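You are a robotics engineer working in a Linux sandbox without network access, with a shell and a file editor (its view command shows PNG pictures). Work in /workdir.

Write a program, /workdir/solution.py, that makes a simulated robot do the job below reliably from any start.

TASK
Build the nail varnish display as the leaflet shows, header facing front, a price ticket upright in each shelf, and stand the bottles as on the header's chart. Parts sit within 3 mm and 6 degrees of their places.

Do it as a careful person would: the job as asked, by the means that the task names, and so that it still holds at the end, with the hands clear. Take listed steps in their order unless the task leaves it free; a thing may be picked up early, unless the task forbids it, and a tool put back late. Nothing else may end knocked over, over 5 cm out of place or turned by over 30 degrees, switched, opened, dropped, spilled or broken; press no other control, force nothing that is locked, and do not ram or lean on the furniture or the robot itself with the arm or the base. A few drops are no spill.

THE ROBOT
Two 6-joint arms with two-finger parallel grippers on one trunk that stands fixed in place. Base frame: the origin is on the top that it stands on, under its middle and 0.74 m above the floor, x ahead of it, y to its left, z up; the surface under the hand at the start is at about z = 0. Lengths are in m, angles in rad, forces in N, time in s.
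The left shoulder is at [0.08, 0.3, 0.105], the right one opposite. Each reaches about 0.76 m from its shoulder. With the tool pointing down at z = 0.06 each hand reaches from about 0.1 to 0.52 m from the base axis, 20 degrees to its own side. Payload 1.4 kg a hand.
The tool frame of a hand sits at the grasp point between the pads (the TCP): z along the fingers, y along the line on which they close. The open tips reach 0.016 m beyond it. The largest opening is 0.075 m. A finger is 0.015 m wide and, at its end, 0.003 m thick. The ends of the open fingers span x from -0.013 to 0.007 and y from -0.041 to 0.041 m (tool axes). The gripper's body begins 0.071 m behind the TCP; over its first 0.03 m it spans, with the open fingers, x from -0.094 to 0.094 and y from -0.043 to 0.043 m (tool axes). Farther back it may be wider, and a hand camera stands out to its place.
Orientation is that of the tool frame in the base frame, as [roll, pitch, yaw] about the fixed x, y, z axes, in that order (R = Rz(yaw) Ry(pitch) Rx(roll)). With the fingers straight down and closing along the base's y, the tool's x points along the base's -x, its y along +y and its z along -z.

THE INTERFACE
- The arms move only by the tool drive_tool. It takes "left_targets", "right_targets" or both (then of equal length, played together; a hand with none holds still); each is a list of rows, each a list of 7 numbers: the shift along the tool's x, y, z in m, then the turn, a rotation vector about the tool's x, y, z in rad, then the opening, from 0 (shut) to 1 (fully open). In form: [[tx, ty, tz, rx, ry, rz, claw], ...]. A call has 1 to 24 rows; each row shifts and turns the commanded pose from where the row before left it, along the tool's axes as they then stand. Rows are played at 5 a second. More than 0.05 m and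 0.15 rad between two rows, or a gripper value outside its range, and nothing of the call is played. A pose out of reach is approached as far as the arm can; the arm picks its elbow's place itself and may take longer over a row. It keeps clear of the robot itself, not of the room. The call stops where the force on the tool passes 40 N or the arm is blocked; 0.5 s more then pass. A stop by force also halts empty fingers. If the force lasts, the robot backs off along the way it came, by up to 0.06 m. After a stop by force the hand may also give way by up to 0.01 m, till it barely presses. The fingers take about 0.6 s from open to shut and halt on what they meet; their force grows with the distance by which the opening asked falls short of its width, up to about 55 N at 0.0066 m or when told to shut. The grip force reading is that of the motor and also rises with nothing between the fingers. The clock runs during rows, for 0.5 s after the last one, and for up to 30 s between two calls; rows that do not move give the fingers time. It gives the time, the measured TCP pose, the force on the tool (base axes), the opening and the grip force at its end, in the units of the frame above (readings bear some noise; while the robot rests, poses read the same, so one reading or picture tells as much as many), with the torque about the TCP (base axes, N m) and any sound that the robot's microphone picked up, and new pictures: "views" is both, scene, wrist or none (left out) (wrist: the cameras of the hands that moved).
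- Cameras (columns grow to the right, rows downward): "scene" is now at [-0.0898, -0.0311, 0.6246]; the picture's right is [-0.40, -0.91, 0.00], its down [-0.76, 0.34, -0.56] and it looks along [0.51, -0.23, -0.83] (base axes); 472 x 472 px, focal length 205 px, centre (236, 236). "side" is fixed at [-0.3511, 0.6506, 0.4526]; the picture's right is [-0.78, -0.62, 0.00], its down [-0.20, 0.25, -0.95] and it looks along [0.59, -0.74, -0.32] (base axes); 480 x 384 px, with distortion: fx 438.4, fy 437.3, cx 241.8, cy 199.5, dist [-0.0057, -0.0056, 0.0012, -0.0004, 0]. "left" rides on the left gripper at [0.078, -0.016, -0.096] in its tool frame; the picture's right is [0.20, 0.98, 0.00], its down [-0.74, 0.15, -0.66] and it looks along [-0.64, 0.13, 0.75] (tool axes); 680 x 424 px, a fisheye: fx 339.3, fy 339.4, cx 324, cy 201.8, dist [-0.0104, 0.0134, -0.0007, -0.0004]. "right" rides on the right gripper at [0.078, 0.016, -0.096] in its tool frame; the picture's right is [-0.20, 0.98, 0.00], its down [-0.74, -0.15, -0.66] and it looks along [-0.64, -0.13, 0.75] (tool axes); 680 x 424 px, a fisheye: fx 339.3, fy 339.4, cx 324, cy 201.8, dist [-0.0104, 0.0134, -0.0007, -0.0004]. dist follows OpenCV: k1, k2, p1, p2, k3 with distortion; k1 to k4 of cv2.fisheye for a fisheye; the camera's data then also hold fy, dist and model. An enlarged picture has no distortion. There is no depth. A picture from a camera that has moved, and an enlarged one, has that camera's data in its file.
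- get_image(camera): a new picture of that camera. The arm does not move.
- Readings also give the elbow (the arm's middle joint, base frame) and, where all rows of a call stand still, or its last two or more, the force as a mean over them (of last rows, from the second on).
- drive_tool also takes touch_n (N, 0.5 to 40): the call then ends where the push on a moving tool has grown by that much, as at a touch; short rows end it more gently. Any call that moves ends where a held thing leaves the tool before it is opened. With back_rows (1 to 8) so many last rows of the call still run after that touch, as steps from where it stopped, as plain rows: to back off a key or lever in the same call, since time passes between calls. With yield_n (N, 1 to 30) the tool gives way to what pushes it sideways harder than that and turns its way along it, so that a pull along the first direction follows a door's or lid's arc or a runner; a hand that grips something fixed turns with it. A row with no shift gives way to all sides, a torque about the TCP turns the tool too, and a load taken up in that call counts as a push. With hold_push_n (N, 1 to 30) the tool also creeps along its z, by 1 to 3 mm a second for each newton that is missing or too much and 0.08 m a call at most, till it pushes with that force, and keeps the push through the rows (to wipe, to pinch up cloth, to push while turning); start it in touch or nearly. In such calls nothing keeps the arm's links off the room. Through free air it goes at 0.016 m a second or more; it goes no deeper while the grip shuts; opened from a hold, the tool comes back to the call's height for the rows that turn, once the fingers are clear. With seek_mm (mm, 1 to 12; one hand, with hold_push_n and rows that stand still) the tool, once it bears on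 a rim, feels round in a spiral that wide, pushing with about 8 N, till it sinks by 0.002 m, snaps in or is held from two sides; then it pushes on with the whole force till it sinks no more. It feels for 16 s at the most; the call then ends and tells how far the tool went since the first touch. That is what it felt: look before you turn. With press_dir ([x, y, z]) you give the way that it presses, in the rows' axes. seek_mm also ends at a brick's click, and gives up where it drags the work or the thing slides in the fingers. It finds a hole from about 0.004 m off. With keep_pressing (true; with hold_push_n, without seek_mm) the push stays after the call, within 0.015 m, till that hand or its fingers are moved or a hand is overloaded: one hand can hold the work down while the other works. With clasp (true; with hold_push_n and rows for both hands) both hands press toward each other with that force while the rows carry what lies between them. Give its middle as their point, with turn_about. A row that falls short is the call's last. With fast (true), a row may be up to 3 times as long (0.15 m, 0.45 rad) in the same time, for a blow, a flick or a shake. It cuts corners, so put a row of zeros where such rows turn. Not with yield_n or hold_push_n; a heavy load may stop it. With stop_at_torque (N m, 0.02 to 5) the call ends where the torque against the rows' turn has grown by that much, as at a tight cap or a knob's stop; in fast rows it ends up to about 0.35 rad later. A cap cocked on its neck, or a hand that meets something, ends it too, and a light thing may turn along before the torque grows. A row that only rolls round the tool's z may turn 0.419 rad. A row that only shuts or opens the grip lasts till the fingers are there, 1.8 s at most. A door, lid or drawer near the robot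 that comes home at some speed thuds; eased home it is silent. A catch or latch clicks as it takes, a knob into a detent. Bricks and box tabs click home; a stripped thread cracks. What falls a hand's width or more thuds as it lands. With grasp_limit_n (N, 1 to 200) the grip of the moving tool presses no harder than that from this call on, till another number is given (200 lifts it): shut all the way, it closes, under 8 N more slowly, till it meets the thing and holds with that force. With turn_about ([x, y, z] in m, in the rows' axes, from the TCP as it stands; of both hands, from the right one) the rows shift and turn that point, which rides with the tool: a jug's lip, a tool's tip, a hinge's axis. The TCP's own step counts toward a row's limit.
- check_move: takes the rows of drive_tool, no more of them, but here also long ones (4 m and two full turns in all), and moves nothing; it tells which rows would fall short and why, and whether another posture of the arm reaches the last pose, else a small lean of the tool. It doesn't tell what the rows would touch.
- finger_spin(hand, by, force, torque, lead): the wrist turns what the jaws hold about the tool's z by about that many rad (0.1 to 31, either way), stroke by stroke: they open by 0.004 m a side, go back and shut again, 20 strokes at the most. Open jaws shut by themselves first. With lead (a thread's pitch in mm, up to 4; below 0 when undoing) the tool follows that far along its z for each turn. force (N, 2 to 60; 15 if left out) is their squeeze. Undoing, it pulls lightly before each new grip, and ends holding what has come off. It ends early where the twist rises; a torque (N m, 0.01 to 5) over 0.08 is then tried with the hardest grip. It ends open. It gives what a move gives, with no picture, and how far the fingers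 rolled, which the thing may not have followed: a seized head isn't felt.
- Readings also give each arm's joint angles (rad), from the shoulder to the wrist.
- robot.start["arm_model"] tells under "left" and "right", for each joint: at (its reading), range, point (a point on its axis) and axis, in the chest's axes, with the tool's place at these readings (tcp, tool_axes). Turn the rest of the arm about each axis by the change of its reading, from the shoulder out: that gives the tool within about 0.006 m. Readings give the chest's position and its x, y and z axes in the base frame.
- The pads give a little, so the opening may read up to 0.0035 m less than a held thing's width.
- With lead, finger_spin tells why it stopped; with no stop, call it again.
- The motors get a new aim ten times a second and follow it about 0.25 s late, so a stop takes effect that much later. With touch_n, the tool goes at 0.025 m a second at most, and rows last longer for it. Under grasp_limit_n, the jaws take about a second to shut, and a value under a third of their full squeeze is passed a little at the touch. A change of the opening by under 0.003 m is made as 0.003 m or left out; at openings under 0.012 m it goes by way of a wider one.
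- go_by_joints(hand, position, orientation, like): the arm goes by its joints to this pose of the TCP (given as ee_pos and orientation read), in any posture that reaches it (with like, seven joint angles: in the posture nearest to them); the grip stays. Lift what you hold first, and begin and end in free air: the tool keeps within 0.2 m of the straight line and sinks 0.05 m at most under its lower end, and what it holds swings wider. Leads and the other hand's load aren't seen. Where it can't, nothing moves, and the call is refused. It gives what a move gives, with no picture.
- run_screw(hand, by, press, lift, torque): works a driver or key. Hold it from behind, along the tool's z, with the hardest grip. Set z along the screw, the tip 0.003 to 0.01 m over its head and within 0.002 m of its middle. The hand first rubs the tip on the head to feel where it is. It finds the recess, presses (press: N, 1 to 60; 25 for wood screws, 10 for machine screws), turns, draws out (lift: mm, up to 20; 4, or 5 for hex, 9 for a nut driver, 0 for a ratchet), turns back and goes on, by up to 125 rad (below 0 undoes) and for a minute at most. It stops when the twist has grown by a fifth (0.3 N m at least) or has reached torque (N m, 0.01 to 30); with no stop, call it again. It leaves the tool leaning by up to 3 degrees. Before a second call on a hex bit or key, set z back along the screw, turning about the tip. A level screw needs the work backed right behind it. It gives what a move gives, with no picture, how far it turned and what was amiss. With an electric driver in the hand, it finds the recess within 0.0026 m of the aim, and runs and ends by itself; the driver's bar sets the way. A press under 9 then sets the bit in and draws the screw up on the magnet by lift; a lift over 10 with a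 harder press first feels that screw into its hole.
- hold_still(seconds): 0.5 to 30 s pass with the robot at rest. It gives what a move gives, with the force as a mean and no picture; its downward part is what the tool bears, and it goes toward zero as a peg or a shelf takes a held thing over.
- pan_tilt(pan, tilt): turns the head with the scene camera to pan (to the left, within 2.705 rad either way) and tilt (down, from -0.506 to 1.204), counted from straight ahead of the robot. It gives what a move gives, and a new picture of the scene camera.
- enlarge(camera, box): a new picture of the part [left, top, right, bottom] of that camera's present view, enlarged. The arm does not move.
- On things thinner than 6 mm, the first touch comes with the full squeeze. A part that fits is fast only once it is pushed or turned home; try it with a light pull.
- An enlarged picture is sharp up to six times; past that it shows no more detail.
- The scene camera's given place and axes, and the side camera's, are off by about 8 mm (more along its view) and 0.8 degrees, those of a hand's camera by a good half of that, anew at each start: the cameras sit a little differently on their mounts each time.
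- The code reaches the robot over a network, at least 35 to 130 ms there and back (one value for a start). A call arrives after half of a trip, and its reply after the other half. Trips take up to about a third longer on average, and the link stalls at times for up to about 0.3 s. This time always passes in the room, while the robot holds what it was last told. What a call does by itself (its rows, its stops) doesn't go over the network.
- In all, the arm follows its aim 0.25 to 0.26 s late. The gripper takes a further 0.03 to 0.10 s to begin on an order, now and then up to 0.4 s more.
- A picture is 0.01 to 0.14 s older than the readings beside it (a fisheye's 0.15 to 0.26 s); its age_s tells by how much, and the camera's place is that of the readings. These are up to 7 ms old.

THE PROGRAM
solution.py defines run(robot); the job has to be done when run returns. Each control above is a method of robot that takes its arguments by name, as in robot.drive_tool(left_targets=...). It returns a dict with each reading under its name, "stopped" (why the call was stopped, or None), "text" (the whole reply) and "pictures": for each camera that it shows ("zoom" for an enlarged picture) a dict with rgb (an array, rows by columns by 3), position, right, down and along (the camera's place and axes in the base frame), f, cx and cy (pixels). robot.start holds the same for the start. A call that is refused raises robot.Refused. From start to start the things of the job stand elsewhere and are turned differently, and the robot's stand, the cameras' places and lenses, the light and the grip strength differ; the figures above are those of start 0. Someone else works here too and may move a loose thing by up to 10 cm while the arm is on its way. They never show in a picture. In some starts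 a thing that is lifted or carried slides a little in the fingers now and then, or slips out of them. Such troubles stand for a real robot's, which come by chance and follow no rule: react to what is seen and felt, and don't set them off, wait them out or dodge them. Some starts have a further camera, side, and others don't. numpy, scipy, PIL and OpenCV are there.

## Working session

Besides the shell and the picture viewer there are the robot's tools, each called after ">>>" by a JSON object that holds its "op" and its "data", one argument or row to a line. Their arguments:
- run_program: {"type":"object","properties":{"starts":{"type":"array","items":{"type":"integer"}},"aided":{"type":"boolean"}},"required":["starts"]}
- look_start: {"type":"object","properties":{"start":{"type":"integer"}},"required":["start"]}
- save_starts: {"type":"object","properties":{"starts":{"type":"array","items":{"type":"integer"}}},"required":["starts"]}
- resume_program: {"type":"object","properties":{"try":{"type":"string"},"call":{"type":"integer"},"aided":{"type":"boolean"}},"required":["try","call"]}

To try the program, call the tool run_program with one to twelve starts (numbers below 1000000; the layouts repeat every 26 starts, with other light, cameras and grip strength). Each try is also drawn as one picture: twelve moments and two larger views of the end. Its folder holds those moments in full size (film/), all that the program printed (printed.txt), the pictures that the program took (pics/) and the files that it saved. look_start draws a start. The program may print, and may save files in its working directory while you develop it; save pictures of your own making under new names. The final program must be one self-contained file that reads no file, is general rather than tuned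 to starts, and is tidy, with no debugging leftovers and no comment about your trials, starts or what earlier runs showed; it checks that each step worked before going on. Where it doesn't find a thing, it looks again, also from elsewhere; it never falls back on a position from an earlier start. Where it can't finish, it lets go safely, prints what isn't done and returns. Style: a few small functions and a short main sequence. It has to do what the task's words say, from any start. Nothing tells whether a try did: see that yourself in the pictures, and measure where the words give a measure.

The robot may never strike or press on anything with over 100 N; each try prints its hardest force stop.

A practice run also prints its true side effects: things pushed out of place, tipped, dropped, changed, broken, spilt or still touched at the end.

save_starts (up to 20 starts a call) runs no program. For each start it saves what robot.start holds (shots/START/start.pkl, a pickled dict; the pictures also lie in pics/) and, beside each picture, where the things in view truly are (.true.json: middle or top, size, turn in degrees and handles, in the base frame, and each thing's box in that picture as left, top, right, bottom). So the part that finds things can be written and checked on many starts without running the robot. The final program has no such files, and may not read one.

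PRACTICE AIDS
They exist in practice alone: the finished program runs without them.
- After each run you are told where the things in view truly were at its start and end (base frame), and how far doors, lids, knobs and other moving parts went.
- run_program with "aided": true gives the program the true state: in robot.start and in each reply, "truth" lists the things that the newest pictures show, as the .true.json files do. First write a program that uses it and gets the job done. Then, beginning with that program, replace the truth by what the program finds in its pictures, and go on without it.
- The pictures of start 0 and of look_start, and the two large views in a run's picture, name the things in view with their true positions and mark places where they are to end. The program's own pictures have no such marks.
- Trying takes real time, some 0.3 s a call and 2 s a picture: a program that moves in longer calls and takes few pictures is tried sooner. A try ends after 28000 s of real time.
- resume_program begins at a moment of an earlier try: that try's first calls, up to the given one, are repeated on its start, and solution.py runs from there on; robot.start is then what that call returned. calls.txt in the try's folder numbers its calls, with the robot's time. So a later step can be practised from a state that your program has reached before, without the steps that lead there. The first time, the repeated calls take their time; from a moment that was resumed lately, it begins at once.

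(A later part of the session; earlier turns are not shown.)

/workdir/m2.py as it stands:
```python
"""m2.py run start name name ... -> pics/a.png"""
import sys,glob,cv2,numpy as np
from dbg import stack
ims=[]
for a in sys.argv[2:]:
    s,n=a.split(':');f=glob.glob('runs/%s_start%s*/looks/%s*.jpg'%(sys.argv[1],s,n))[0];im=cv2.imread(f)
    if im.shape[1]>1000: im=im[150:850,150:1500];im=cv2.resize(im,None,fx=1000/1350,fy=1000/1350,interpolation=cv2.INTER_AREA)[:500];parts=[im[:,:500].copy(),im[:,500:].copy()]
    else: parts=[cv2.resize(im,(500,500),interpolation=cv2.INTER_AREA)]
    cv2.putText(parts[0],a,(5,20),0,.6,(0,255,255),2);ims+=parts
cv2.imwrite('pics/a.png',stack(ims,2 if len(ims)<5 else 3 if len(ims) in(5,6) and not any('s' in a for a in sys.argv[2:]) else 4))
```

```bash
cd /workdir && python3 m2.py 042 215:064 215:073 215:080 217:055 218:072 219:062 && grep " look " runs/042_start217/log.txt | sed -n 50,62p | cut -c1-120; grep " look " runs/042_start218/log.txt | sed -n 66,78p | cut -c1-120; grep " look " runs/042_start219/log.txt | sed -n 58,68p | cut -c1-120; cat src/6_planner.py
```

```text
 584  493 c301 look 051 right ba:0.71/0.08 sh*:0.75/0.77 si0:1.01/0.07 
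 590  500 c308 look 052 right ba:0.71/0.07 sh2:0.86/0.91 
 601  516 c319 look 053 left ba:0.51/0.40 he:0.78/0.98 
 619  539 c334 look 054 left ba:0.54/0.40 he*:0.72/0.26 si0:0.68/0.49 
 629  545 c337 look 055 left he*:0.68/0.33 si1:0.76/0.14 si0:0.56/0.21 
 649  561 c344 look 056 left he*:0.60/0.34 si1:0.76/0.15 si0:0.30/0.24 
 666  572 c351 look 057 left he*:0.68/0.18 si0:0.85/0.18 
 691  586 c360 look 058 left he*:0.67/0.14 si0:0.57/0.23 
 712  597 c367 look 059 left he*:0.71/0.15 si0:0.85/0.19 
 732  608 c374 look 060 left he*:0.74/0.14 si0:0.46/0.21 
 764  626 c385 look 061 left he*:0.75/0.15 si0:0.54/0.18 
 782  637 c392 look 062 left he*:0.69/0.30 si1:0.70/0.20 si0:0.34/0.22 
 802  652 c399 look 063 left he*:0.71/0.31 si1:0.73/0.15 si0:0.50/0.25 
 708  624 c378 look 068 left ba:0.66/0.11 sh*:0.78/0.80 si1:0.82/0.13 si0:0.95/0.13 
 713  630 c385 look 069 left ba:0.66/0.15 sh1:0.84/0.91 
 721  643 c392 look 070 left sh:0.89/0.93 
 730  657 c403 look 071 left sh*:0.80/0.80 
 739  666 c408 look 072 left ba:0.62/0.12 sh*:0.78/0.81 si1:0.70/0.32 
 753  681 c415 look 073 left ba:0.62/0.14 sh*:0.79/0.83 si1:0.65/0.37 
 765  692 c422 look 074 left ba:0.66/0.08 sh*:0.77/0.81 si1:0.65/0.35 
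 772  699 c429 look 075 left ba:0.57/0.09 sh2:0.83/0.96 
 782  715 c440 look 076 right he:0.69/0.68 
 797  735 c453 look 077 right he*:0.72/0.27 
 807  740 c456 look 078 right he*:0.62/0.31 
 841  757 c463 look 079 right he*:0.88/0.46 
 861  767 c468 look 080 right he*:0.58/0.30 
 764  611 c331 look 059 right sh:0.89/1.00 
 775  628 c344 look 060 right sh*:0.82/0.82 
 788  641 c351 look 061 right ba:0.72/0.11 sh*:0.78/0.82 si0:0.82/0.28 si1:0.91/0.08 
 802  656 c358 look 062 right ba:0.72/0.12 sh*:0.79/0.82 si0:0.86/0.29 si1:0.85/0.07 
 816  668 c365 look 063 right ba:0.73/0.12 sh*:0.78/0.82 si0:0.79/0.32 
 824  675 c372 look 064 right ba:0.77/0.10 sh2:0.89/0.97 
 834  691 c383 look 065 left he:0.55/0.77 
 849  708 c394 look 066 left he*:0.77/0.32 si0:0.81/0.16 si1:1.01/0.05 
 857  714 c397 look 067 left he*:0.63/0.55 
 875  729 c404 look 068 left he*:0.75/0.36 
 896  740 c411 look 069 left he*:0.87/0.35 
# ---------------------------------------------------------------- paths

LEVERS = np.array([.4, .4, .3, .2, .15, .1])  # about how far each joint moves the hand, in m per rad


def clearance(world, arm, joints, gap, boxes, laden=False):
    """The least free space round the arm for each set of joints."""
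    centres, radii = arm.balls(joints, gap, laden)
    inner, outer = centres[..., :INNER_BALLS - 5, :], centres[..., INNER_BALLS:, :]
    apart = (outer ** 2).sum(-1)[..., None] + (inner ** 2).sum(-1)[..., None, :] - 2 * outer @ np.swapaxes(inner, -1, -2)
    own = ((np.sqrt(np.maximum(apart, 0)) - radii[:INNER_BALLS - 5]).min(-1) - radii[INNER_BALLS:]).min(-1) - 5 * MM
    centres, radii = centres[..., STAND_BALLS:, :], radii[STAND_BALLS:]
    free = np.minimum(world.room.clearance(arm, centres), centres[..., 2])
    low = centres[..., 2] - radii < (boxes[:, 2] + (abs(boxes[:, 12:]) * boxes[:, 3:6]).sum(1)).max(initial=0) + 50 * MM
    free[low] = np.minimum(free[low], box_distance(centres[low], boxes))
    return np.minimum((free - radii).min(-1), 4 * np.minimum(2 * own, arm.guard_room(joints)))


def travel_length(a, b):
    return np.linalg.norm((b - a) * LEVERS, axis=-1)


def between(a, b, step):
    return np.linspace(a, b, int(travel_length(a, b) / step) + 2)


def step_out(arm, joints, aim, room):
    """Of some steps from these joints, one that gains free space and, after that, leads toward the aim."""
    tool, size = arm.tool_at(joints), RANDOM.uniform(.02, .12)
    steps = np.vstack([arm.solve(np.array([raised(tool, size), backed(tool, size)])),
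                       joints + size * unit(RANDOM.normal([0, -.5, 0, 0, 0, 0], 1, (14, 6))) / LEVERS])
    gains = np.minimum(room(steps), .06) - .15 * travel_length(steps, aim) - (arm.leeway(steps) < DEG)
    return steps[np.argmax(gains + RANDOM.normal(0, 4 * MM, len(steps)))]


def way_out(arm, joints, room):
    """Joints a little above or behind these, where a straight way leads to more free space."""
    tool, sizes = arm.tool_at(joints), np.linspace(0, .05, 6)[:, None]
    tools = np.concatenate([raised(tool, sizes), backed(tool, sizes)])
    ways = np.linspace(joints, np.vstack([joints, arm.solve_leaning(tools, tools[:, :3, 3], 12 * DEG)]), 9)
    rooms = room(ways)
    passable = (rooms.min(0) > min(rooms[0, 0] - 2 * MM, 10 * MM)) & (arm.leeway(ways).min(0) >= min(DEG, arm.leeway(joints)) - 1e-6)
    return ways[-1, np.argmax(np.minimum(rooms[-1], 30 * MM) - travel_length(joints, ways[-1]) / 10 + passable)]


def route(world, arm, goal):
    """Corners of a way through joint space that keeps its distance from everything, as far as its ends allow."""
    def room(joints):
        return clearance(world, arm, joints, max(arm.gap, arm.opening), boxes, True)

    def joined(a, b):
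        path = between(a, b, .5 * margin)
        needed = np.minimum(margin, (spare + travel_length(path[:, None], ends) * margin / .12).min(1))
        return ((arm.leeway(path) > min(0, arm.leeway(ends).min() - DEG)).all()
                and all((room(path[k::4]) > needed[k::4]).all() for k in (1, 3, 0, 2) if k < len(path)))

    def shortened(chain):
        cut = next(k for k in range(len(chain) - 1, 0, -1) if k == 1 or joined(chain[0], chain[k]))
        return chain[:1] + (shortened(chain[cut:]) if cut < len(chain) - 1 else chain[-1:])

    boxes = world.boxes(arm.load)
    ends = np.array([way_out(arm, end, room) for end in (arm.aimed, goal)])
    spare = room(ends) - 2 * MM
    for margin in np.array([25, 18, 12, 8, 5]) * MM * (1 if arm.calibrated else 2.5):
        trees = [[[end]] for end in ends]  # chains of corners, grown from both ends
        for turn in range(100):
            own, other = trees[turn % 2], trees[1 - turn % 2]
            chain = own[int(len(own) * np.sqrt(RANDOM.random()))]
            if turn:
                chain = chain + [step_out(arm, chain[-1], other[-1][-1], room)]
                if not joined(*chain[-2:]):
                    continue
                own.append(chain)
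            for link in sorted(other, key=lambda link: travel_length(link[-1], chain[-1]))[:2] + other[-1:]:
                if joined(chain[-1], link[-1]):
                    return [arm.aimed, *shortened((chain + link[::-1])[::-1 if turn % 2 else 1]), goal]
    raise Trouble(f'no free way for the {arm.name} arm')


def travel(world, arm, goal):
    """Takes the arm to these joints: briskly in the open, slowly and without friction where it is tight."""
    for other in world.arms:
        if other is not arm and goal is not PARKED and abs(other.aimed - PARKED).max() > 12 * DEG:
            travel(world, other, PARKED)
    corners = route(world, arm, goal)
    path = np.vstack([between(a, b, 4 * MM)[:-1] for a, b in zip(corners, corners[1:])] + [goal])
    room = clearance(world, arm, path, max(arm.gap, arm.opening), world.boxes(arm.load), True)
    room = ndimage.minimum_filter1d(room, 9)
    tools = arm.tool_at(path)
    steps = abs(np.array([offset(a, b) for a, b in zip(tools, tools[1:])]))
    pace = np.clip(room[1:] / (50 * MM), .12, 1)
    rows = np.maximum(np.linalg.norm(steps[:, :3], axis=1) / .04, np.linalg.norm(steps[:, 3:], axis=1) / .125) / pace
    rows = np.r_[0, np.cumsum(np.maximum(rows, abs(np.diff(path, axis=0)).max(1) / .15))]
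    picks = np.interp(np.linspace(0, rows[-1], int(rows[-1]) + 2)[1:], rows, np.arange(len(path)))
    arm.glide(np.array([np.interp(picks, np.arange(len(path)), joint) for joint in path.T]).T,
              1. * (room[picks.astype(int)] < 18 * MM))


def viewpoints(world, arm, points, reach, subject=None):
    """Joints from which the hand's camera looks at the points from about that far, and how good each view is."""
    count, boxes = 4000, world.boxes(arm.load)
    tools = pointing(np.zeros(3), *(RANDOM.uniform(*limits, count) * DEG for limits in ((-180, 180), (-20, 70), (-45, 45))))
    sight = RANDOM.normal([-.42, 0, .9], [.06, .12, 0], (count, 3)) * reach * RANDOM.uniform(.85, 1.25, (count, 1))
    tools[:, :3, 3] = points.mean(0) - (tools[:, :3, :3] @ (LENS + sight)[..., None])[..., 0]
    joints, eyes = arm.solve(tools), (tools @ np.r_[LENS, 1])[:, :3]
    steep = unit(eyes - points.mean(0))[:, 2]
    chosen = np.flatnonzero((arm.leeway(joints) > 8 * DEG) & (steep > .42) & (tools[:, 2, 3] > .1))[:400]
    chosen = chosen[clearance(world, arm, joints[chosen], arm.gap, boxes, True) > (30 if arm.calibrated else 65) * MM][:80]
    boxes, (centres, radii), scores = world.boxes(arm.load, subject), arm.balls(joints[chosen], arm.gap), .3 * steep[chosen]
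    for k, eye in enumerate(eyes[chosen]):
        scores[k] -= (behind_boxes(eye, points, boxes, 0) | behind_balls(eye, points, np.c_[centres[k], radii], 5 * MM)).mean()
        scores[k] += min(.5, breadth(eye, subject.kind, subject.pose)) if subject else 0
    return joints[chosen], scores - .3 * abs(travel_length(joints[chosen], arm.joints) - .15)


# ---------------------------------------------------------------- grasps

CLEARING = 10  # the cost of putting a thing aside; a comfortable move costs about 1
EASY_SITE = 22
SWEEP = 22 * MM  # the room that the base needs beside its way
HARDEST_STEPS = [('header', 0), ('ticket', 0), ('side', 0), ('side', 1), ('bottle', 0), ('bottle', 2), ('ticket', 2), ('shelf', 2),
                 ('shelf', 0), ('bottle', 6), ('bottle', 8)]


def pinches(pads, headings, tilts, width, slack, cost=0):
    """Rows of pad point, heading, tilt, the part's width there, the fingers' opening and a cost."""
    return [(*np.multiply(pad, MM), heading * DEG, tilt * DEG, width * MM, (width + 2 * slack) * MM, cost)
            for pad in pads for heading in headings for tilt in tilts]


class Grasps:
    """The ways to hold a kind of part, and the turns that it may take at either end of a move.

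    The part meets its seat's rim at the height rim and is clear of it at hover; it comes down from shy in front of it.
    The hand comes and goes over the length back.
    """

    def __init__(self, kind, rows, rim, hover, back, shy=0, leans=(0,), play=0, yaws=(0,)):
        rows, shape = np.array(rows), SHAPES[kind]
        tools = backed(pointing(rows[:, :3], rows[:, 3], rows[:, 4]), 8 * MM)
        hand = np.vstack([hand_balls(1), hand_balls(-1)])
        fits = ((box_distance(apply(tools, hand[:, :3]), shape.boxes) > hand[:, 3] + 2 * MM).all(1)
                & (box_distance(apply(backed(tools, back * MM), FINGER_BALLS[:, :3]), shape.boxes) > FINGER_BALLS[:, 3] + 4 * MM).all(1))
        middle = np.average(shape.boxes[:, :2], 0, shape.boxes[:, 3:6].prod(1))
        costs = rows[:, 7] + np.linalg.norm(rows[:, :2] - middle, axis=1) / .08 + .3 * rows[:, 4] ** 2
        self.tools, self.widths, self.openings, self.costs = tools[fits], rows[fits, 5], rows[fits, 6], costs[fits]
        self.leans, self.yaws = grid(leans, yaws).T[..., None] * DEG
        self.play = play * DEG
        self.rim, self.hover, self.back, self.shy = np.array([rim, hover, back, shy]) * MM

    def turns(self, placing):
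        """The part's turns for each grasp. It leans about its foot where it is placed, and about the pads where it is taken."""
        pivots = Z * (self.tools @ [0, 0, 8 * MM, 1])[:, 2:3] * (not placing)
        return frame(turn=Z * self.yaws[:, None]) @ frame(pivots, X * self.leans[:, None]) @ frame(-pivots)

    def open_to(self, arm):
        """For an arm with a load, only the grasp that it has."""
        grasps = copy.copy(self)
        if arm.load:
            grasps.tools, grasps.widths, grasps.openings, grasps.costs = (np.array([value]) for value in (inv(arm.hold), *arm.pinch, 0))
        return grasps


GRASPS = {
    'base': Grasps('base', pinches(grid((-70, 70), (-25, 0, 25), [17]), (90, -90), (0, 15, 30), 14.4, 10), 0, 12, 35),
    'side': Grasps('side', pinches([(0, -5, 36), (0, 22, 56), (0, 45, 64)], (90, -90), range(-20, 70, 10), 5, 10), 18, 30, 45),
    'shelf': Grasps('shelf', pinches(grid((-40, -20, 0, 20, 40), [0], [12]), (0, 180), (-10, 0, 10), 43, 7)
                    + pinches(grid((-60, -40, -20, 0, 20, 40, 60), [0], [15]), (0, 180), (-25, 20, 30, 40), 43, 7, .1)
                    + pinches([(0, 6, 19)], (90, -90), (15, 25, 35, 42), 58, 7, 2), 11, 23, 28, 8, (-12, -6, 0, 6, 12)),
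    'header': Grasps('header', pinches(grid((-68, -45, -22, 0, 22, 45, 68), [0], (45, 70, 95, 115)), (0, 180),
                                       range(-30, 110, 10), 3, 10), 20, 38, 56, 0, (-6, -3, 0, 3, 6), 3),
    'ticket': Grasps('ticket', pinches(grid((-10, 0, 10), [0], [26]), (0, 180), range(-30, 60, 15), 2, 8.5)
                     + pinches([(0, 0, 26)], (90, -90), (0, 15, 30, 42), 50, 6, 3), 10, 22, 28, 0,
                     (-9, -4, 0, 4, 9), 9, (0, 180)),
    'bottle': Grasps('bottle', pinches([(0, 0, 52)], [0], (-15, 0, 15, 25, 35, 42, 48), 14.4, 8)
                     + pinches([(0, 0, 58)], [0], (-43, -36, -28, 55, 62), 14.4, 8, 1)
                     + pinches([(1, 0, 53)], [0], (-54, -50, -45), 14.4, 8, 2)
                     + pinches([(0, 0, 26)], [0], (-39, -32), 24, 6, 8), 10, 22, 32, 0,
                     (-15, 0, 15), 0, range(0, 360, 15))}


def approach(arm, kind, tools):
    """Joints before a grasp."""
    tools = backed(tools, GRASPS[kind].back)
    return arm.solve_leaning(tools, (tools @ [0, 0, 16 * MM, 1])[..., :3], 16 * DEG)


def lifted(arm, kind, poses, tools):
    """Joints with the part just picked up. It may lean as it rises, and it draws back from the arm's stand."""
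    out = (poses - arm.stand)[..., :3, 3] * [1, 1, 0]
    shift = unit(out) * np.clip(.115 - np.linalg.norm(out, axis=-1, keepdims=True), 0, 14 * MM)
    shift += Z * (GRASPS[kind].hover if len(SHAPES[kind].holder) else 12 * MM)
    return arm.solve_leaning(frame(shift) @ tools, poses[..., :3, 3] + shift, 10 * DEG)


def stations(arm, kind, poses, tools, placing):
    """Joints at a grasp, before it, and with the part above its place."""
    above = arm.solve(raised(tools, GRASPS[kind].hover)) if placing else lifted(arm, kind, poses, tools)
    return np.stack([arm.solve(tools), approach(arm, kind, tools), above])


def options(world, arm, kind, pose, placing, fixed, movable=NO_BOXES, wanted=True):
    """For each grasp of a part at this pose, its lowest cost and the turn of the part for that."""
    grasps, caution = GRASPS[kind].open_to(arm), 1 / (1 + world.setbacks)
    turns = grasps.turns(placing)
    tools = pose @ turns @ grasps.tools
    able = (arm.leeway(arm.solve(tools)) > 2 * DEG * caution) & wanted & ~(placing & (abs(grasps.leans) > grasps.play))
    costs = np.full(able.shape, np.inf)
    if able.any():
        joints, gaps = stations(arm, kind, pose, tools[able], placing), np.broadcast_to(grasps.openings, able.shape)[able]
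        leeway, room = arm.leeway(joints).min(0), clearance(world, arm, joints, gaps, fixed).min(0)
        spare = clearance(world, arm, joints, gaps, movable).min(0) if len(movable) else room
        tight = np.where(spare > np.minimum(room, 3 * MM) - 1e-6, 3 * MM / np.maximum(np.minimum(room, spare), MM), CLEARING)
        costs[able] = np.where((room > 1.5 * MM * caution) & (leeway > 2 * DEG * caution), tight + 3 * DEG / leeway, np.inf)
    costs += (grasps.leans / (6 * DEG)) ** 2 + grasps.costs / 2
    return costs.min(0), turns[costs.argmin(0), np.arange(costs.shape[1])]


def covered(kind, poses, things, margin):
    """Those of the things that a part at these poses would come too close to."""
    balls = SHAPES[kind].balls
    return [thing for thing in things if (box_distance(apply(poses, balls[:, :3]), thing.boxes) < balls[:, 3] + margin).any()]


def slide(start, target):
    """Poses of the base as it is drawn over the table to the target, and turned toward the end of the way."""
    shares = np.linspace(0, 1, 13)[:, None]
    places = start[:3, 3] + np.minimum(1, 1.4 * shares) * (target - start)[:3, 3]
    return frame(places, Z * (yaw_of(start) + shares ** 1.6 * offset(start, target)[5]))


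class Move:
    """One arm's way to take a thing from a start to a target with one grasp; the cost is infinite where there is none."""

    def __init__(self, world, arm, thing, start, target):
        self.arm, self.thing, self.start, self.target, self.seat = arm, thing, start, target, None
        movable, grasps = world.movable(thing), GRASPS[thing.kind].open_to(arm)
        boxes = world.boxes(thing, *movable), boxes_of_all(movable)
        costs, ends = options(world, arm, thing.kind, target, True, *boxes)
        picking, starts = (0, ends) if arm.load else options(world, arm, thing.kind, start, False, *boxes, costs < np.inf)
        costs += picking + RANDOM.uniform(0, .4 * min(world.setbacks, 5), len(costs))
        for pose in slide(start, target)[2:-1:2] if thing is world.base else []:
            costs += options(world, arm, 'base', pose, True, boxes[0], NO_BOXES, costs < np.inf)[0] / 5
        best = costs.argmin()
        self.cost = costs[best] + .5 * (abs(arm.aimed - PARKED).max() < 12 * DEG)
        self.grasp, self.opening, self.width = grasps.tools[best], grasps.openings[best], grasps.widths[best]
        self.first_turn, self.last_turn = starts[best], ends[best]

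    def blockers(self, world):
        """The things to put aside first."""
        kind, movable = self.thing.kind, world.movable(self.thing)
        way = slide(self.start, self.target) if kind == 'base' else np.array([self.start @ self.first_turn, self.target @ self.last_turn])
        centres, radii = self.arm.balls(stations(self.arm, kind, way, way @ self.grasp, False), self.opening)
        return (covered(kind, way[1:], movable, (SWEEP if kind == 'base' else 10 * MM))
                + [thing for thing in movable if (box_distance(centres, thing.boxes) < radii + 1.5 * MM).any()])


def best_move(world, things, target, start=None):
    arms = [arm for arm in world.arms if arm.load] or world.ready_arms
    moves = [Move(world, arm, thing, thing.pose if start is None else start, target) for arm in arms for thing in things]
    return min(moves, key=lambda move: move.cost)


def floor_room(world, kind, poses, boxes):
    """How far a part at each of these poses is from the boxes and from the room."""
    balls = SHAPES[kind].balls[::len(SHAPES[kind].balls) // 100 + 1]
    centres = apply(poses, balls[:, :3])
    return (np.min([box_distance(centres, boxes)] + [world.room.clearance(arm, centres) for arm in world.arms], 0) - balls[:, 3]).min(1)


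def free_spots(world, kind, boxes, margin, count):
    """Random poses on the table that keep this far from the boxes and from the room."""
    poses = frame(RANDOM.uniform((.12, -.5, 0), (.5, .45, 0), (count, 3)), Z * RANDOM.uniform(-np.pi, np.pi, (count, 1)))
    return poses[floor_room(world, kind, poses, boxes) > margin]


def relay(world, thing, target=None):
    """The best move to a free spot of the table from which the thing can go on to the target, or to a seat."""
    plate, target = SHAPES['base'].boxes[:1], world.site @ SEATS[thing.kind][1] if target is None else target
    boxes, found = np.vstack([world.boxes(thing), *(placed(plate, pose) for pose in slide(world.base.pose, world.site))]), []
    for spot in np.vstack([free_spots(world, thing.kind, boxes, margin, 800)[:100] for margin in (40 * MM, SWEEP + 3 * MM)]):
        if distance(spot, thing.pose) > .06 or abs(offset(spot, thing.pose)[5]) > .5 and thing.kind != 'bottle':
            move = best_move(world, [thing], spot)
            if move.cost < np.inf:
                found.append((move.cost + min(best_move(world, [thing], target, spot).cost, 3 * CLEARING), move))
        if sum(cost < 1.5 * CLEARING for cost, _ in found) > 5:
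            break
    if not found:
        raise Trouble(f'no way to move the {thing.kind}')
    return min(found, key=lambda pair: pair[0])[1]


def unblocked(world, move):
    """This move, or one that takes something out of its way."""
    for _ in range(3):
        for blocker in move.blockers(world)[:1]:
            move = relay(world, blocker)
    return move


def next_move(world, things, target, seat=None):
    """The move of one of the things to the target, or else a move that prepares it."""
    move = best_move(world, things, target)
    move.seat = seat
    if move.cost == np.inf and things[0] not in world.movable():
        raise Trouble(f'the {things[0].kind} cannot be brought to its place')
    return unblocked(world, move if move.cost < np.inf else relay(world, things[RANDOM.integers(len(things))], target))


def obstacles(world, site, kind, number):
    """What cannot be put aside when this step is due, if the display is built at this site."""
    before = STEPS[:STEPS.index((kind, number))]
    gone = [thing for other in {'base', kind, *dict(before)} for thing in world.of(other)]
    built = [placed(SHAPES[other].boxes, site @ SEATS[other][n]) for other, n in before]
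    return np.vstack([world.boxes(*gone, *world.movable()), placed(SHAPES['base'].boxes, site), *built])


def pick_costs(world, thing, fixed, wanted=(True, True)):
    """The cost of taking a thing, for each arm and grasp."""
    return np.array([options(world, arm, thing.kind, thing.pose, False, fixed, NO_BOXES, some)[0]
                     for arm, some in zip(world.ready_arms, wanted)])


def hemmed_in(world):
    """The loose things that will be much harder to take once the display stands beside them."""
    now = world.boxes(*world.movable())
    return [thing for thing in world.movable() if pick_costs(world, thing, now).min() + 3
            < pick_costs(world, thing, obstacles(world, world.site, thing.kind, 2)).min()]


def site_cost(world, site, picking, limit):
    """How awkward the job would be with the base at this site; the counting ends at the limit."""
    total = 0
    for kind, number in HARDEST_STEPS:
        fixed = obstacles(world, site, kind, number)
        placing = np.array([options(world, arm, kind, site @ SEATS[kind][number], True, fixed)[0] for arm in world.ready_arms])
        if kind in ('shelf', 'bottle'):
            costs = [min((picking[thing] + placing).min(), min(picking[thing].min(), 2) + placing.min() + 2) for thing in world.loose(kind)]
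        else:
            costs = [(pick_costs(world, thing, fixed, picking[thing] + placing < np.inf) + placing).min() for thing in world.loose(kind)]
            costs += 2 * np.maximum(np.array(costs) - 2.5, 0)  # these parts cannot be put aside for a better grasp
        total += min(np.mean(costs), 5 * CLEARING)
        if total > limit:
            break
    return total


def choose_site(world):
    """Where to build: where the base stands, unless the arms can work much better where it can be drawn to."""
    base, movable = world.base, world.movable()
    picking = {thing: pick_costs(world, thing, world.boxes(thing, *movable)) for thing in world.things}
    best, lowest, fixed, efforts = base.pose, site_cost(world, base.pose, picking, np.inf), world.boxes(base, *movable), []
    for site in free_spots(world, 'base', fixed, SWEEP, 6000) if lowest > EASY_SITE else []:
        way = slide(base.pose, site)
        room = floor_room(world, 'base', way, fixed)
        if (room > np.minimum(SWEEP, room[0] + np.arange(-1, 12) * 2 * MM)).all():
            effort = 4 + 2 * len(covered('base', way, movable, SWEEP)) + 15 * distance(site, base.pose) + abs(offset(base.pose, site)[5])
            efforts.append((effort, site))
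    for effort, site in sorted(efforts, key=lambda pair: pair[0])[:500]:
        cost = effort + site_cost(world, site, picking, lowest - effort)
        if cost < lowest and best_move(world, [base], site).cost < np.inf:
            best, lowest = site, cost
    return best
```

View /workdir/pics/a.png

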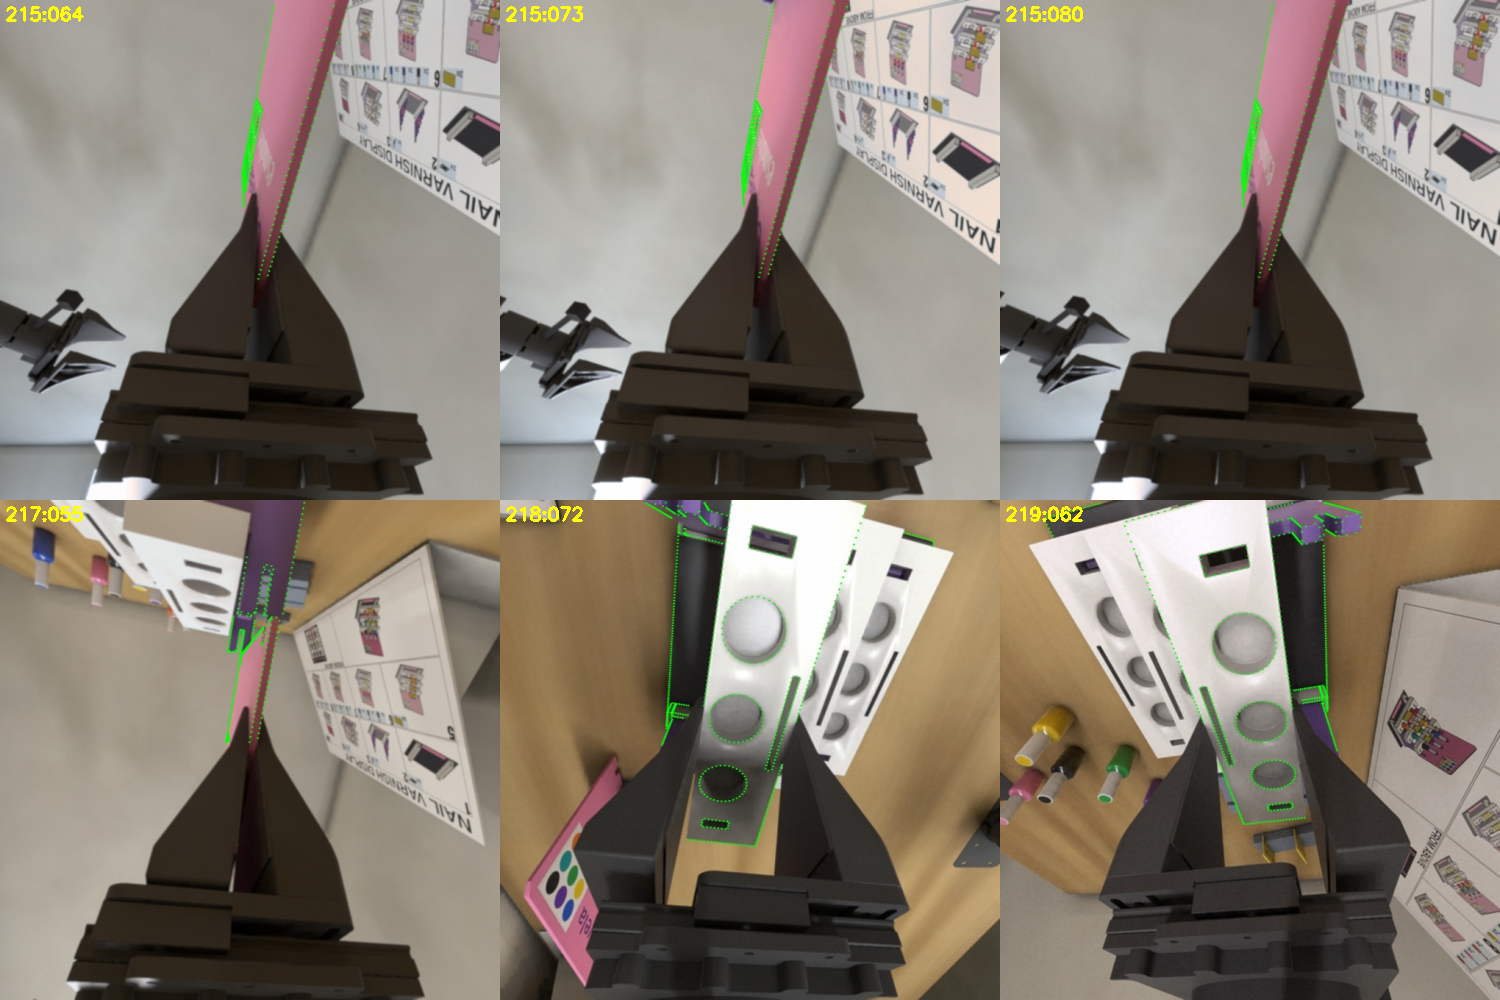

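```bash
cd /workdir && awk '$1>=440 && $1<=500' runs/042_start218/joints.txt | cut -c1-170; grep -n "TEXT\|STOPPED" runs/042_start218/log.txt | head; ls runs/042_start218/film; cat src/3_vision.py
```

```text
442 right 12 | 33.62 57.08 55.59 -4.53 55.39 -12.89 | -0.06 -0.24 -0.93 -0.77 -0.03 0.45 | 0.09 3.42 1.69 0.55 -0.26 0.22 | 1.00 0.50 1.10 | 23.0 0
444 right 12 | 33.62 57.08 55.59 -4.53 55.39 -12.89 | 0.01 0.09 0.62 -0.30 0.10 0.37 | -2.20 2.30 -7.38 -0.32 0.67 0.34 | 1.40 1.30 1.50 | 23.0 0
446 right 11 | 33.62 57.08 55.59 -4.53 55.39 -12.89 | 0.03 0.23 -0.51 0.32 0.02 0.09 | -1.52 2.55 -5.14 -0.22 0.31 0.32 | 0.20 0.40 0.00 | 23.0 0
448 right 21 | 37.78 69.67 33.76 3.04 51.42 -10.81 | -0.06 0.34 -0.91 0.33 0.09 -0.13 | -1.55 2.46 -5.17 -0.21 0.30 0.32 | 2.60 0.60 0.60 | 23.0 0
450 right 3 | 37.73 70.00 32.90 3.36 51.49 -10.90 | -0.01 0.27 0.31 -0.60 0.07 -0.04 | -2.44 2.38 -6.66 -0.35 0.54 0.28 | 4.50 2.50 1.60 | 2.1 0
452 right 16 | 37.41 61.82 45.95 -7.59 52.02 -8.96 | 0.13 2.27 0.53 0.98 -0.17 -0.31 | -2.44 2.38 -6.66 -0.35 0.54 0.28 | 3.80 2.80 -0.40 | 2.1 1
455 right 19 | 24.46 7.03 108.25 -8.03 55.00 -14.14 | 1.40 0.60 0.00 -4.18 -1.62 -0.70 | -2.44 2.38 -6.66 -0.35 0.54 0.28 | 1.90 5.70 -0.90 | 2.1 1
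458 right 24 | 24.58 7.10 107.96 -7.03 54.68 -14.46 | 1.34 0.45 0.36 -4.84 -1.20 -1.18 | -2.44 2.38 -6.66 -0.35 0.54 0.28 | 1.80 5.30 -1.20 | 2.1 1
460 right 24 | 24.58 7.10 107.96 -7.03 54.68 -14.46 | 0.43 -0.48 0.73 -3.20 -0.35 -2.18 | -5.33 -6.28 -12.00 -1.38 2.00 -0.05 | 2.20 5.80 -1.10 | 2.1 1
462 right 24 | 24.58 7.10 107.96 -7.03 54.68 -14.46 | 0.56 -0.89 0.77 -2.18 -0.83 -3.05 | -6.48 -7.88 -12.00 -1.81 2.00 -0.29 | 2.40 5.90 -0.70 | 2.1 1
467 right 42 | 25.24 8.56 107.89 -2.02 52.82 -19.39 | 0.37 -1.87 -0.10 -2.50 -0.08 -2.58 | -6.91 -8.74 -12.00 -1.92 2.00 -0.40 | 1.80 5.10 2.90 | 2.1 1
472 right 26 | 25.46 8.51 100.31 9.75 51.90 -22.16 | -0.99 -0.26 1.09 2.06 -2.33 -3.01 | -6.91 -8.74 -12.00 -1.92 2.00 -0.40 | 2.70 -0.30 0.20 | 2.1 1
478 right 50 | 25.39 8.10 106.21 3.39 52.20 -22.25 | -1.12 -0.98 1.20 1.65 -2.52 -3.02 | -6.91 -8.74 -12.00 -1.92 2.00 -0.40 | 2.80 0.60 0.60 | 2.1 1
480 right 19 | 25.40 8.43 107.68 1.58 52.19 -22.25 | -1.29 -1.14 1.62 2.35 -3.12 -3.08 | -6.91 -8.74 -12.00 -1.92 2.00 -0.40 | 1.80 -1.70 -1.40 | 2.1 1
482 right 21 | 25.41 8.76 108.93 -0.01 52.19 -22.24 | -1.44 -1.04 1.82 2.47 -3.29 -2.86 | -6.91 -8.74 -12.00 -1.92 2.00 -0.40 | 0.10 -1.80 -1.20 | 2.1 1
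487 right 27 | 25.79 8.96 98.32 12.95 52.46 -24.53 | -1.29 -0.88 1.81 2.07 -3.29 -2.61 | -6.91 -8.74 -12.00 -1.92 2.00 -0.40 | 0.00 -1.50 -1.30 | 2.1 1
492 right 25 | 25.66 9.43 96.80 15.28 52.16 -25.42 | -1.02 -0.72 1.62 2.05 -2.91 -3.20 | -6.91 -8.74 -12.00 -1.92 2.00 -0.40 | 0.80 -0.60 -1.80 | 2.1 1
496 right 25 | 25.66 9.43 96.80 15.28 52.16 -25.42 | -0.27 -0.44 1.02 -1.10 -1.93 -0.73 | -11.34 3.11 -0.89 0.60 2.00 1.51 | 3.70 -0.60 -0.80 | 2.1 1
498 right 22 | 25.66 9.43 96.80 15.28 52.16 -25.42 | -0.06 -0.20 0.71 -1.52 -1.79 -0.48 | -12.00 5.23 0.56 0.97 2.00 2.00 | 1.80 -0.40 -0.40 | 2.1 1
271:1943 1384 c827 STOPPED stopped in row 2 (right hand): the force on the tool passed its limit at 40 N (the readings are from after the stop); the commanded pose is now the measured one
272:1943 1384 c827 TEXT stops so far: 1, the hardest at 40 N
273:1943 1384 c827 TEXT stopped in row 2 (right hand): the force on the tool passed its limit at 40 N (the readings are from after the stop); the commanded pose is now the measured one
00_0s.png
01_43s.png
02_96s.png
03_145s.png
04_216s.png
05_349s.png
06_485s.png
07_708s.png
08_829s.png
09_979s.png
10_1205s.png
11_1384s.png
# ---------------------------------------------------------------- vision

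TINTS = {'pink': (300, 368, .1, .75), 'purple': (240, 312, .2, 1), 'yellow': (42, 70, .5, 1), 'white': (0, 360, 0, .3),
         'any': (0, 360, 0, 1)}


def balanced(image):
    """Takes the camera's colour cast out, going by the whitest pixels. Overexposed ones stay as they are."""
    pixels = image[::6, ::6].reshape(-1, 3)
    pixels = pixels[pixels.max(1) < 253]
    white = np.median(pixels[pixels.min(1) >= np.percentile(pixels.min(1), 97)], 0) + 1
    cast = np.clip(white / white.mean(), .87, 1.13)
    return image / (1 + (cast - 1) * np.clip((255 - image.max(2, keepdims=True)) / 30, 0, 1))


class View:
    """A pinhole picture with its camera's pose, and the balls of the robot that may hide things in it."""

    def __init__(self, image, pose, lens, balls):
        self.image = balanced(cv2.GaussianBlur(image.astype(np.float32), (0, 0), .7))
        self.pose, self.focal, self.centre, self.balls = pose, lens[0, 0], lens[:2, 2], balls
        self.size, self.maps = np.array(image.shape[1::-1]), {}

    @property
    def eye(self):
        return self.pose[:3, 3]

    def pixels(self, points):
        local = (points - self.eye) @ self.pose[:3, :3]
        return self.focal * local[..., :2] / np.maximum(local[..., 2:], 1e-4) + self.centre

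    def shows(self, points):
        pixels = self.pixels(points)
        return ((pixels > 3) & (pixels < self.size - 4)).all(-1)

    def sees(self, points, boxes):
        seen = self.shows(points)
        seen[seen] = ~behind_boxes(self.eye, points[seen], boxes, .7 * MM) & ~behind_balls(self.eye, points[seen], self.balls, 1.5 * MM)
        return seen

    def colours(self, pixels):
        spots = pixels.reshape(len(pixels), -1, 2).astype(np.float32)
        found = cv2.remap(self.image, spots, None, cv2.INTER_LINEAR, borderMode=cv2.BORDER_REPLICATE)
        return found.reshape(pixels.shape[:-1] + (3,))

    def look_up(self, table, pixels, shrink=1, layer=0):
        x, y = (np.clip((pixels[..., k] + .5) / shrink, 0, table.shape[2 - k] - 1).astype(int) for k in (0, 1))
        return table[layer, y, x]

    def tinted(self, tint, points):
        """Whether the picture has this tint at, or right beside, the points."""
        if tint not in self.maps:
            hue, saturation, value = cv2.split(cv2.cvtColor(self.image, cv2.COLOR_RGB2HSV))
            low, high, pale, deep = TINTS[tint]
            mask = ((hue - low) % 360 <= high - low) & (saturation >= pale) & (saturation <= deep) & (value > 25)
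            self.maps[tint] = np.pad(ndimage.maximum_filter(mask, 5)[1:-1, 1:-1], 1)[None]
        return self.look_up(self.maps[tint], self.pixels(points))

    def edginess(self, shrink):
        """For eight directions, how strong an edge runs that way at each pixel of the shrunken picture."""
        if shrink not in self.maps:
            small = cv2.resize(self.image, None, fx=1 / shrink, fy=1 / shrink, interpolation=cv2.INTER_AREA)
            dx, dy = cv2.Sobel(small, -1, 1, 0) / 8, cv2.Sobel(small, -1, 0, 1) / 8
            xx, xy, yy = (dx * dx).sum(-1), (dx * dy).sum(-1), (dy * dy).sum(-1)
            strength, layers = np.sqrt(xx + yy), []
            for sin, cos in ((np.sin(a), np.cos(a)) for a in np.arange(8) * np.pi / 8):
                share = (xx * sin ** 2 - 2 * xy * sin * cos + yy * cos ** 2) / (xx + yy + 1e-6)
                layers.append(np.pad(cv2.GaussianBlur(share ** 3 * strength / (strength + 8), (0, 0), 1)[1:-1, 1:-1], 1))
            self.maps[shrink] = np.array(layers, np.float32)
        return self.maps[shrink]


def facing(view, kind, poses):
    """Bottles are turned about their axis to face the camera; other parts stay as they are."""
    if kind != 'bottle':
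        return poses
    eye = inv(poses) @ np.r_[view.eye, 1]
    return poses @ frame(turn=Z * np.arctan2(eye[..., :1], -eye[..., 1:2]))


def seen_edges(view, shape, pose, boxes):
    """Points and directions, in the part's axes, of the edges in view, and their share of those that face the camera."""
    points, along, face, other_face, rounding = np.split(shape.edges, [3, 6, 9, 12], 1)
    eye = apply(inv(pose), view.eye)
    sight = unit(eye - points)
    a, b = (face * sight).sum(1), (other_face * sight).sum(1)
    outward = unit(np.cross(along, sight))
    outward *= np.sign((outward * (face + other_face)).sum(1))[:, None]
    points = points + rounding * (np.where((a * b < 0)[:, None], outward, unit(face + other_face)) - face - other_face)
    turned_to = (np.maximum(a, b) > .05) & ((a == b) | ~behind_boxes(eye, points, shape.boxes, -.4 * MM))
    seen = np.flatnonzero(turned_to)[view.sees(apply(pose, points[turned_to]), boxes)]
    return points[seen], along[seen], len(seen) / max(1, turned_to.sum())


def edge_scores(view, points, along, poses, step, faces=None):
    """How well edges lie on the picture's edges at each pose, with a tolerance of about half a step."""
    depth = max((poses[:, :3, 3].mean(0) - view.eye) @ view.pose[:3, 2], distance(poses, view.pose).mean() / 2)
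    shrink = int(np.clip(round(.6 * step * view.focal / depth), 1, 8))
    scores = []
    for some in np.array_split(poses, len(poses) // 2000 + 1):
        pixels = view.pixels(apply(some, points))
        run = view.pixels(apply(some, points + along * MM)) - pixels
        layer = np.round(np.arctan2(run[..., 1], run[..., 0]) * 8 / np.pi).astype(int) % 8
        found = view.look_up(view.edginess(shrink), pixels, shrink, layer)
        if faces is not None:
            sight = (inv(some) @ np.r_[view.eye, 1])[:, None, :3] - points
            found = found * (np.maximum((sight * faces[:, :3]).sum(-1), (sight * faces[:, 3:]).sum(-1)) > 0)
        scores.append(found.mean(1))
    return np.concatenate(scores)


def edge_offsets(view, pixels, normals, reach):
    """Places and weights of the picture's edges along each normal."""
    steps = np.arange(-reach - 2, reach + 3)
    sideways = np.array([-1.5, 0, 1.5])[:, None] * (normals[:, ::-1] * [-1, 1])[:, None, None]
    patch = view.colours(pixels[:, None, None] + steps[:, None, None] * normals[:, None, None] + sideways)
    slope = np.linalg.norm((patch[:, 2:] - patch[:, :-2]).mean(2), axis=-1) / 2
    askew = np.linalg.norm(patch[:, 2:-2, 2] - patch[:, 2:-2, 0], axis=-1) / 3
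    a, b, c = slope[:, :-2], slope[:, 1:-1], slope[:, 2:]
    peak = (b > a) & (b >= c) & (b > 1)
    weights = peak * b / (b + 2.5) * b ** 2 / (b ** 2 + 6 * askew ** 2 + 1e-6)
    return steps[2:-2] + peak * .5 * (a - c) / np.minimum(a - 2 * b + c, -1e-6), weights


class Fit:
    """A part's pose pulled from a start onto the picture's edges, and toward a guess that has the given covariance.

    It tells how well the edges match, what share of them is seen, and whether the part would be in plain view.
    Its merit also counts how many edges it accounts for.
    """

    def __init__(self, view, kind, start, guess, covariance, boxes):
        self.pose, self.quality, self.merit, self.seen, self.plain, shape = start, 0, 0, 0, False, SHAPES[kind]
        points, along, share = seen_edges(view, shape, start, boxes)
        if len(points) < 12:
            return
        prior, rows = 4 * np.linalg.inv(covariance), np.arange(len(points))
        for width in (3, 2, 1.5, 1, 1):
            world = apply(self.pose, points)
            pixels = view.pixels(world)
            normals = unit(view.pixels(apply(self.pose, points + along * 1e-4)) - pixels)[:, ::-1] * [1, -1]
            places, weights = edge_offsets(view, pixels, normals, int(2.5 * width) + 2)
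            local = (world - view.eye) @ view.pose[:3, :3]
            pull = view.focal / local[:, 2:] * np.c_[normals, -(normals * local[:, :2]).sum(1) / local[:, 2]]
            pull = pull @ view.pose[:3, :3].T @ self.pose[:3, :3]
            jacobian, drift, step = np.c_[pull, np.cross(points, pull)], offset(guess, self.pose), np.zeros(6)
            for _ in range(4):
                match = weights * np.exp(-.5 * ((places - (jacobian @ step)[:, None]) / width) ** 2)
                best = match.argmax(1)
                weighted = jacobian.T * match[rows, best] / width ** 2
                step = np.linalg.solve(weighted @ jacobian + prior, weighted @ places[rows, best] - prior @ drift)
            self.pose = self.pose @ twist(step)
        spots, broad = apply(self.pose, shape.tinted), breadth(view.eye, kind, start) > .3
        tinted = view.tinted(shape.tint, spots[view.sees(spots, boxes)])
        self.quality = match[rows, best].mean() / shape.crisp * min(1, (tinted.sum() + 2) / ((.85 if broad else .5) * len(tinted) + 2))
        self.seen, self.merit = share, self.quality * len(points) ** .4
        self.plain = share > .5 and broad and local[:, 2].mean() / view.focal < 1.15 * MM
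        self.covariance = 4 * np.linalg.inv(weighted @ jacobian + prior)


def best_apart(poses, scores, count, apart):
    """The best poses, none of which lies like a better one."""
    marks = np.c_[poses[:, :3, 3], poses[:, :3, 0] * 40 * MM]
    scores, chosen = scores.copy(), []
    while len(chosen) < count and scores.max() > 0:
        chosen.append(scores.argmax())
        scores[np.linalg.norm(marks - marks[chosen[-1]], axis=1) < apart] = 0
    return poses[chosen]


def track(view, kind, guess, covariance, boxes):
    """The best fit among poses that are drawn ever more closely round the guess."""
    turned_back = inv(facing(view, kind, guess)) @ guess
    guess, covariance = guess @ inv(turned_back), restated(covariance, turned_back)
    points, along, _ = seen_edges(view, SHAPES[kind], guess, boxes)
    starts = [guess]
    if len(points) >= 12:
        thin, root = len(points) // 120 + 1, np.linalg.cholesky(covariance)
        step = np.sqrt(np.trace(covariance[:3, :3]) + np.trace(covariance[3:, 3:]) * (points ** 2).sum(1).mean()) / 4
        draws = np.zeros((30, 6))
        for scale in .4 ** np.arange(1 + max(0, np.log(step / MM) / np.log(2.5))):
            draws = np.repeat(draws, int(30 + 120 * scale * min(1, step / (8 * MM))), 0)
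            draws += scale * RANDOM.normal(size=draws.shape) @ root.T
            scores = edge_scores(view, points[::thin], along[::thin], guess @ twist(draws), step * scale)
            draws = draws[np.argsort(-scores)[:30]]
        starts += list(best_apart(guess @ twist(draws), np.arange(30., 0, -1), 4, MM))
    fits = [Fit(view, kind, start, guess, covariance, boxes) for start in starts]
    drifts = [offset(guess, fit.pose) for fit in fits]
    best = fits[np.argmax([fit.quality - .004 * drift @ np.linalg.solve(covariance, drift) for fit, drift in zip(fits, drifts)])]
    best.pose = best.pose @ turned_back
    return best


def spread(shifts, turns):
    """A covariance from deviations in mm and degrees."""
    return np.diag(np.r_[np.multiply(shifts, MM), np.multiply(turns, DEG)] ** 2)


def resting_spread(kind):
    leans = {'side': (1, 2), 'header': (2, 1), 'ticket': (4, 1)}.get(kind, (.7, .7))
    return spread((4, 4, 2), (*leans, .01 if kind == 'bottle' else 2))


def breadth(eye, kind, poses):
    """How large a part looks from the eye, as a share of its largest face: little where it is seen edge-on."""
    size = np.ptp(SHAPES[kind].edges[:, :3], axis=0)
    return abs(unit((inv(poses) @ np.r_[eye, 1])[..., :3] - Z * size[2] / 2)) @ (size.min() / size)


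def detect(view, kind, boxes, places):
    """Fits, best first, of parts of one kind that rest at any of the places, turned any way."""
    shape, poses = SHAPES[kind], []
    places = places + Z * rest_height(kind)
    places = places[box_distance(places, boxes) > 8 * MM]
    for yaw in [0] if kind == 'bottle' else np.arange(0, 360, 4) * DEG:
        turned = apply(frame(turn=Z * yaw), shape.tinted)
        left = places[view.tinted(shape.tint, places + turned[0])]
        left = left[view.tinted(shape.tint, left[:, None] + turned).mean(1) > .8]
        poses.append(frame(left, Z * yaw))
    poses = np.concatenate(poses)
    for count, keep in ((25, 3000), (200, 1000)):
        if not len(poses):
            return []
        poses = facing(view, kind, poses)
        edges = shape.edges[::len(shape.edges) // count + 1]
        scores = edge_scores(view, edges[:, :3], edges[:, 3:6], poses, 3 * MM * (2 if count < 50 else 1), edges[:, 6:12])
        scores *= breadth(view.eye, kind, poses) ** .15
        best = np.argsort(-scores)[:keep]
        poses, scores = poses[best], scores[best]
    fits = []
    for pose in best_apart(poses, scores, 6 + 3 * COUNTS[kind], 9 * MM):
        hidden_by = np.vstack([boxes, placed(shape.holder, pose)])
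        fits.append(track(view, kind, pose, resting_spread(kind) / 4, hidden_by))
    return sorted(fits, key=lambda fit: -fit.quality * breadth(view.eye, kind, fit.pose) ** .15)
```

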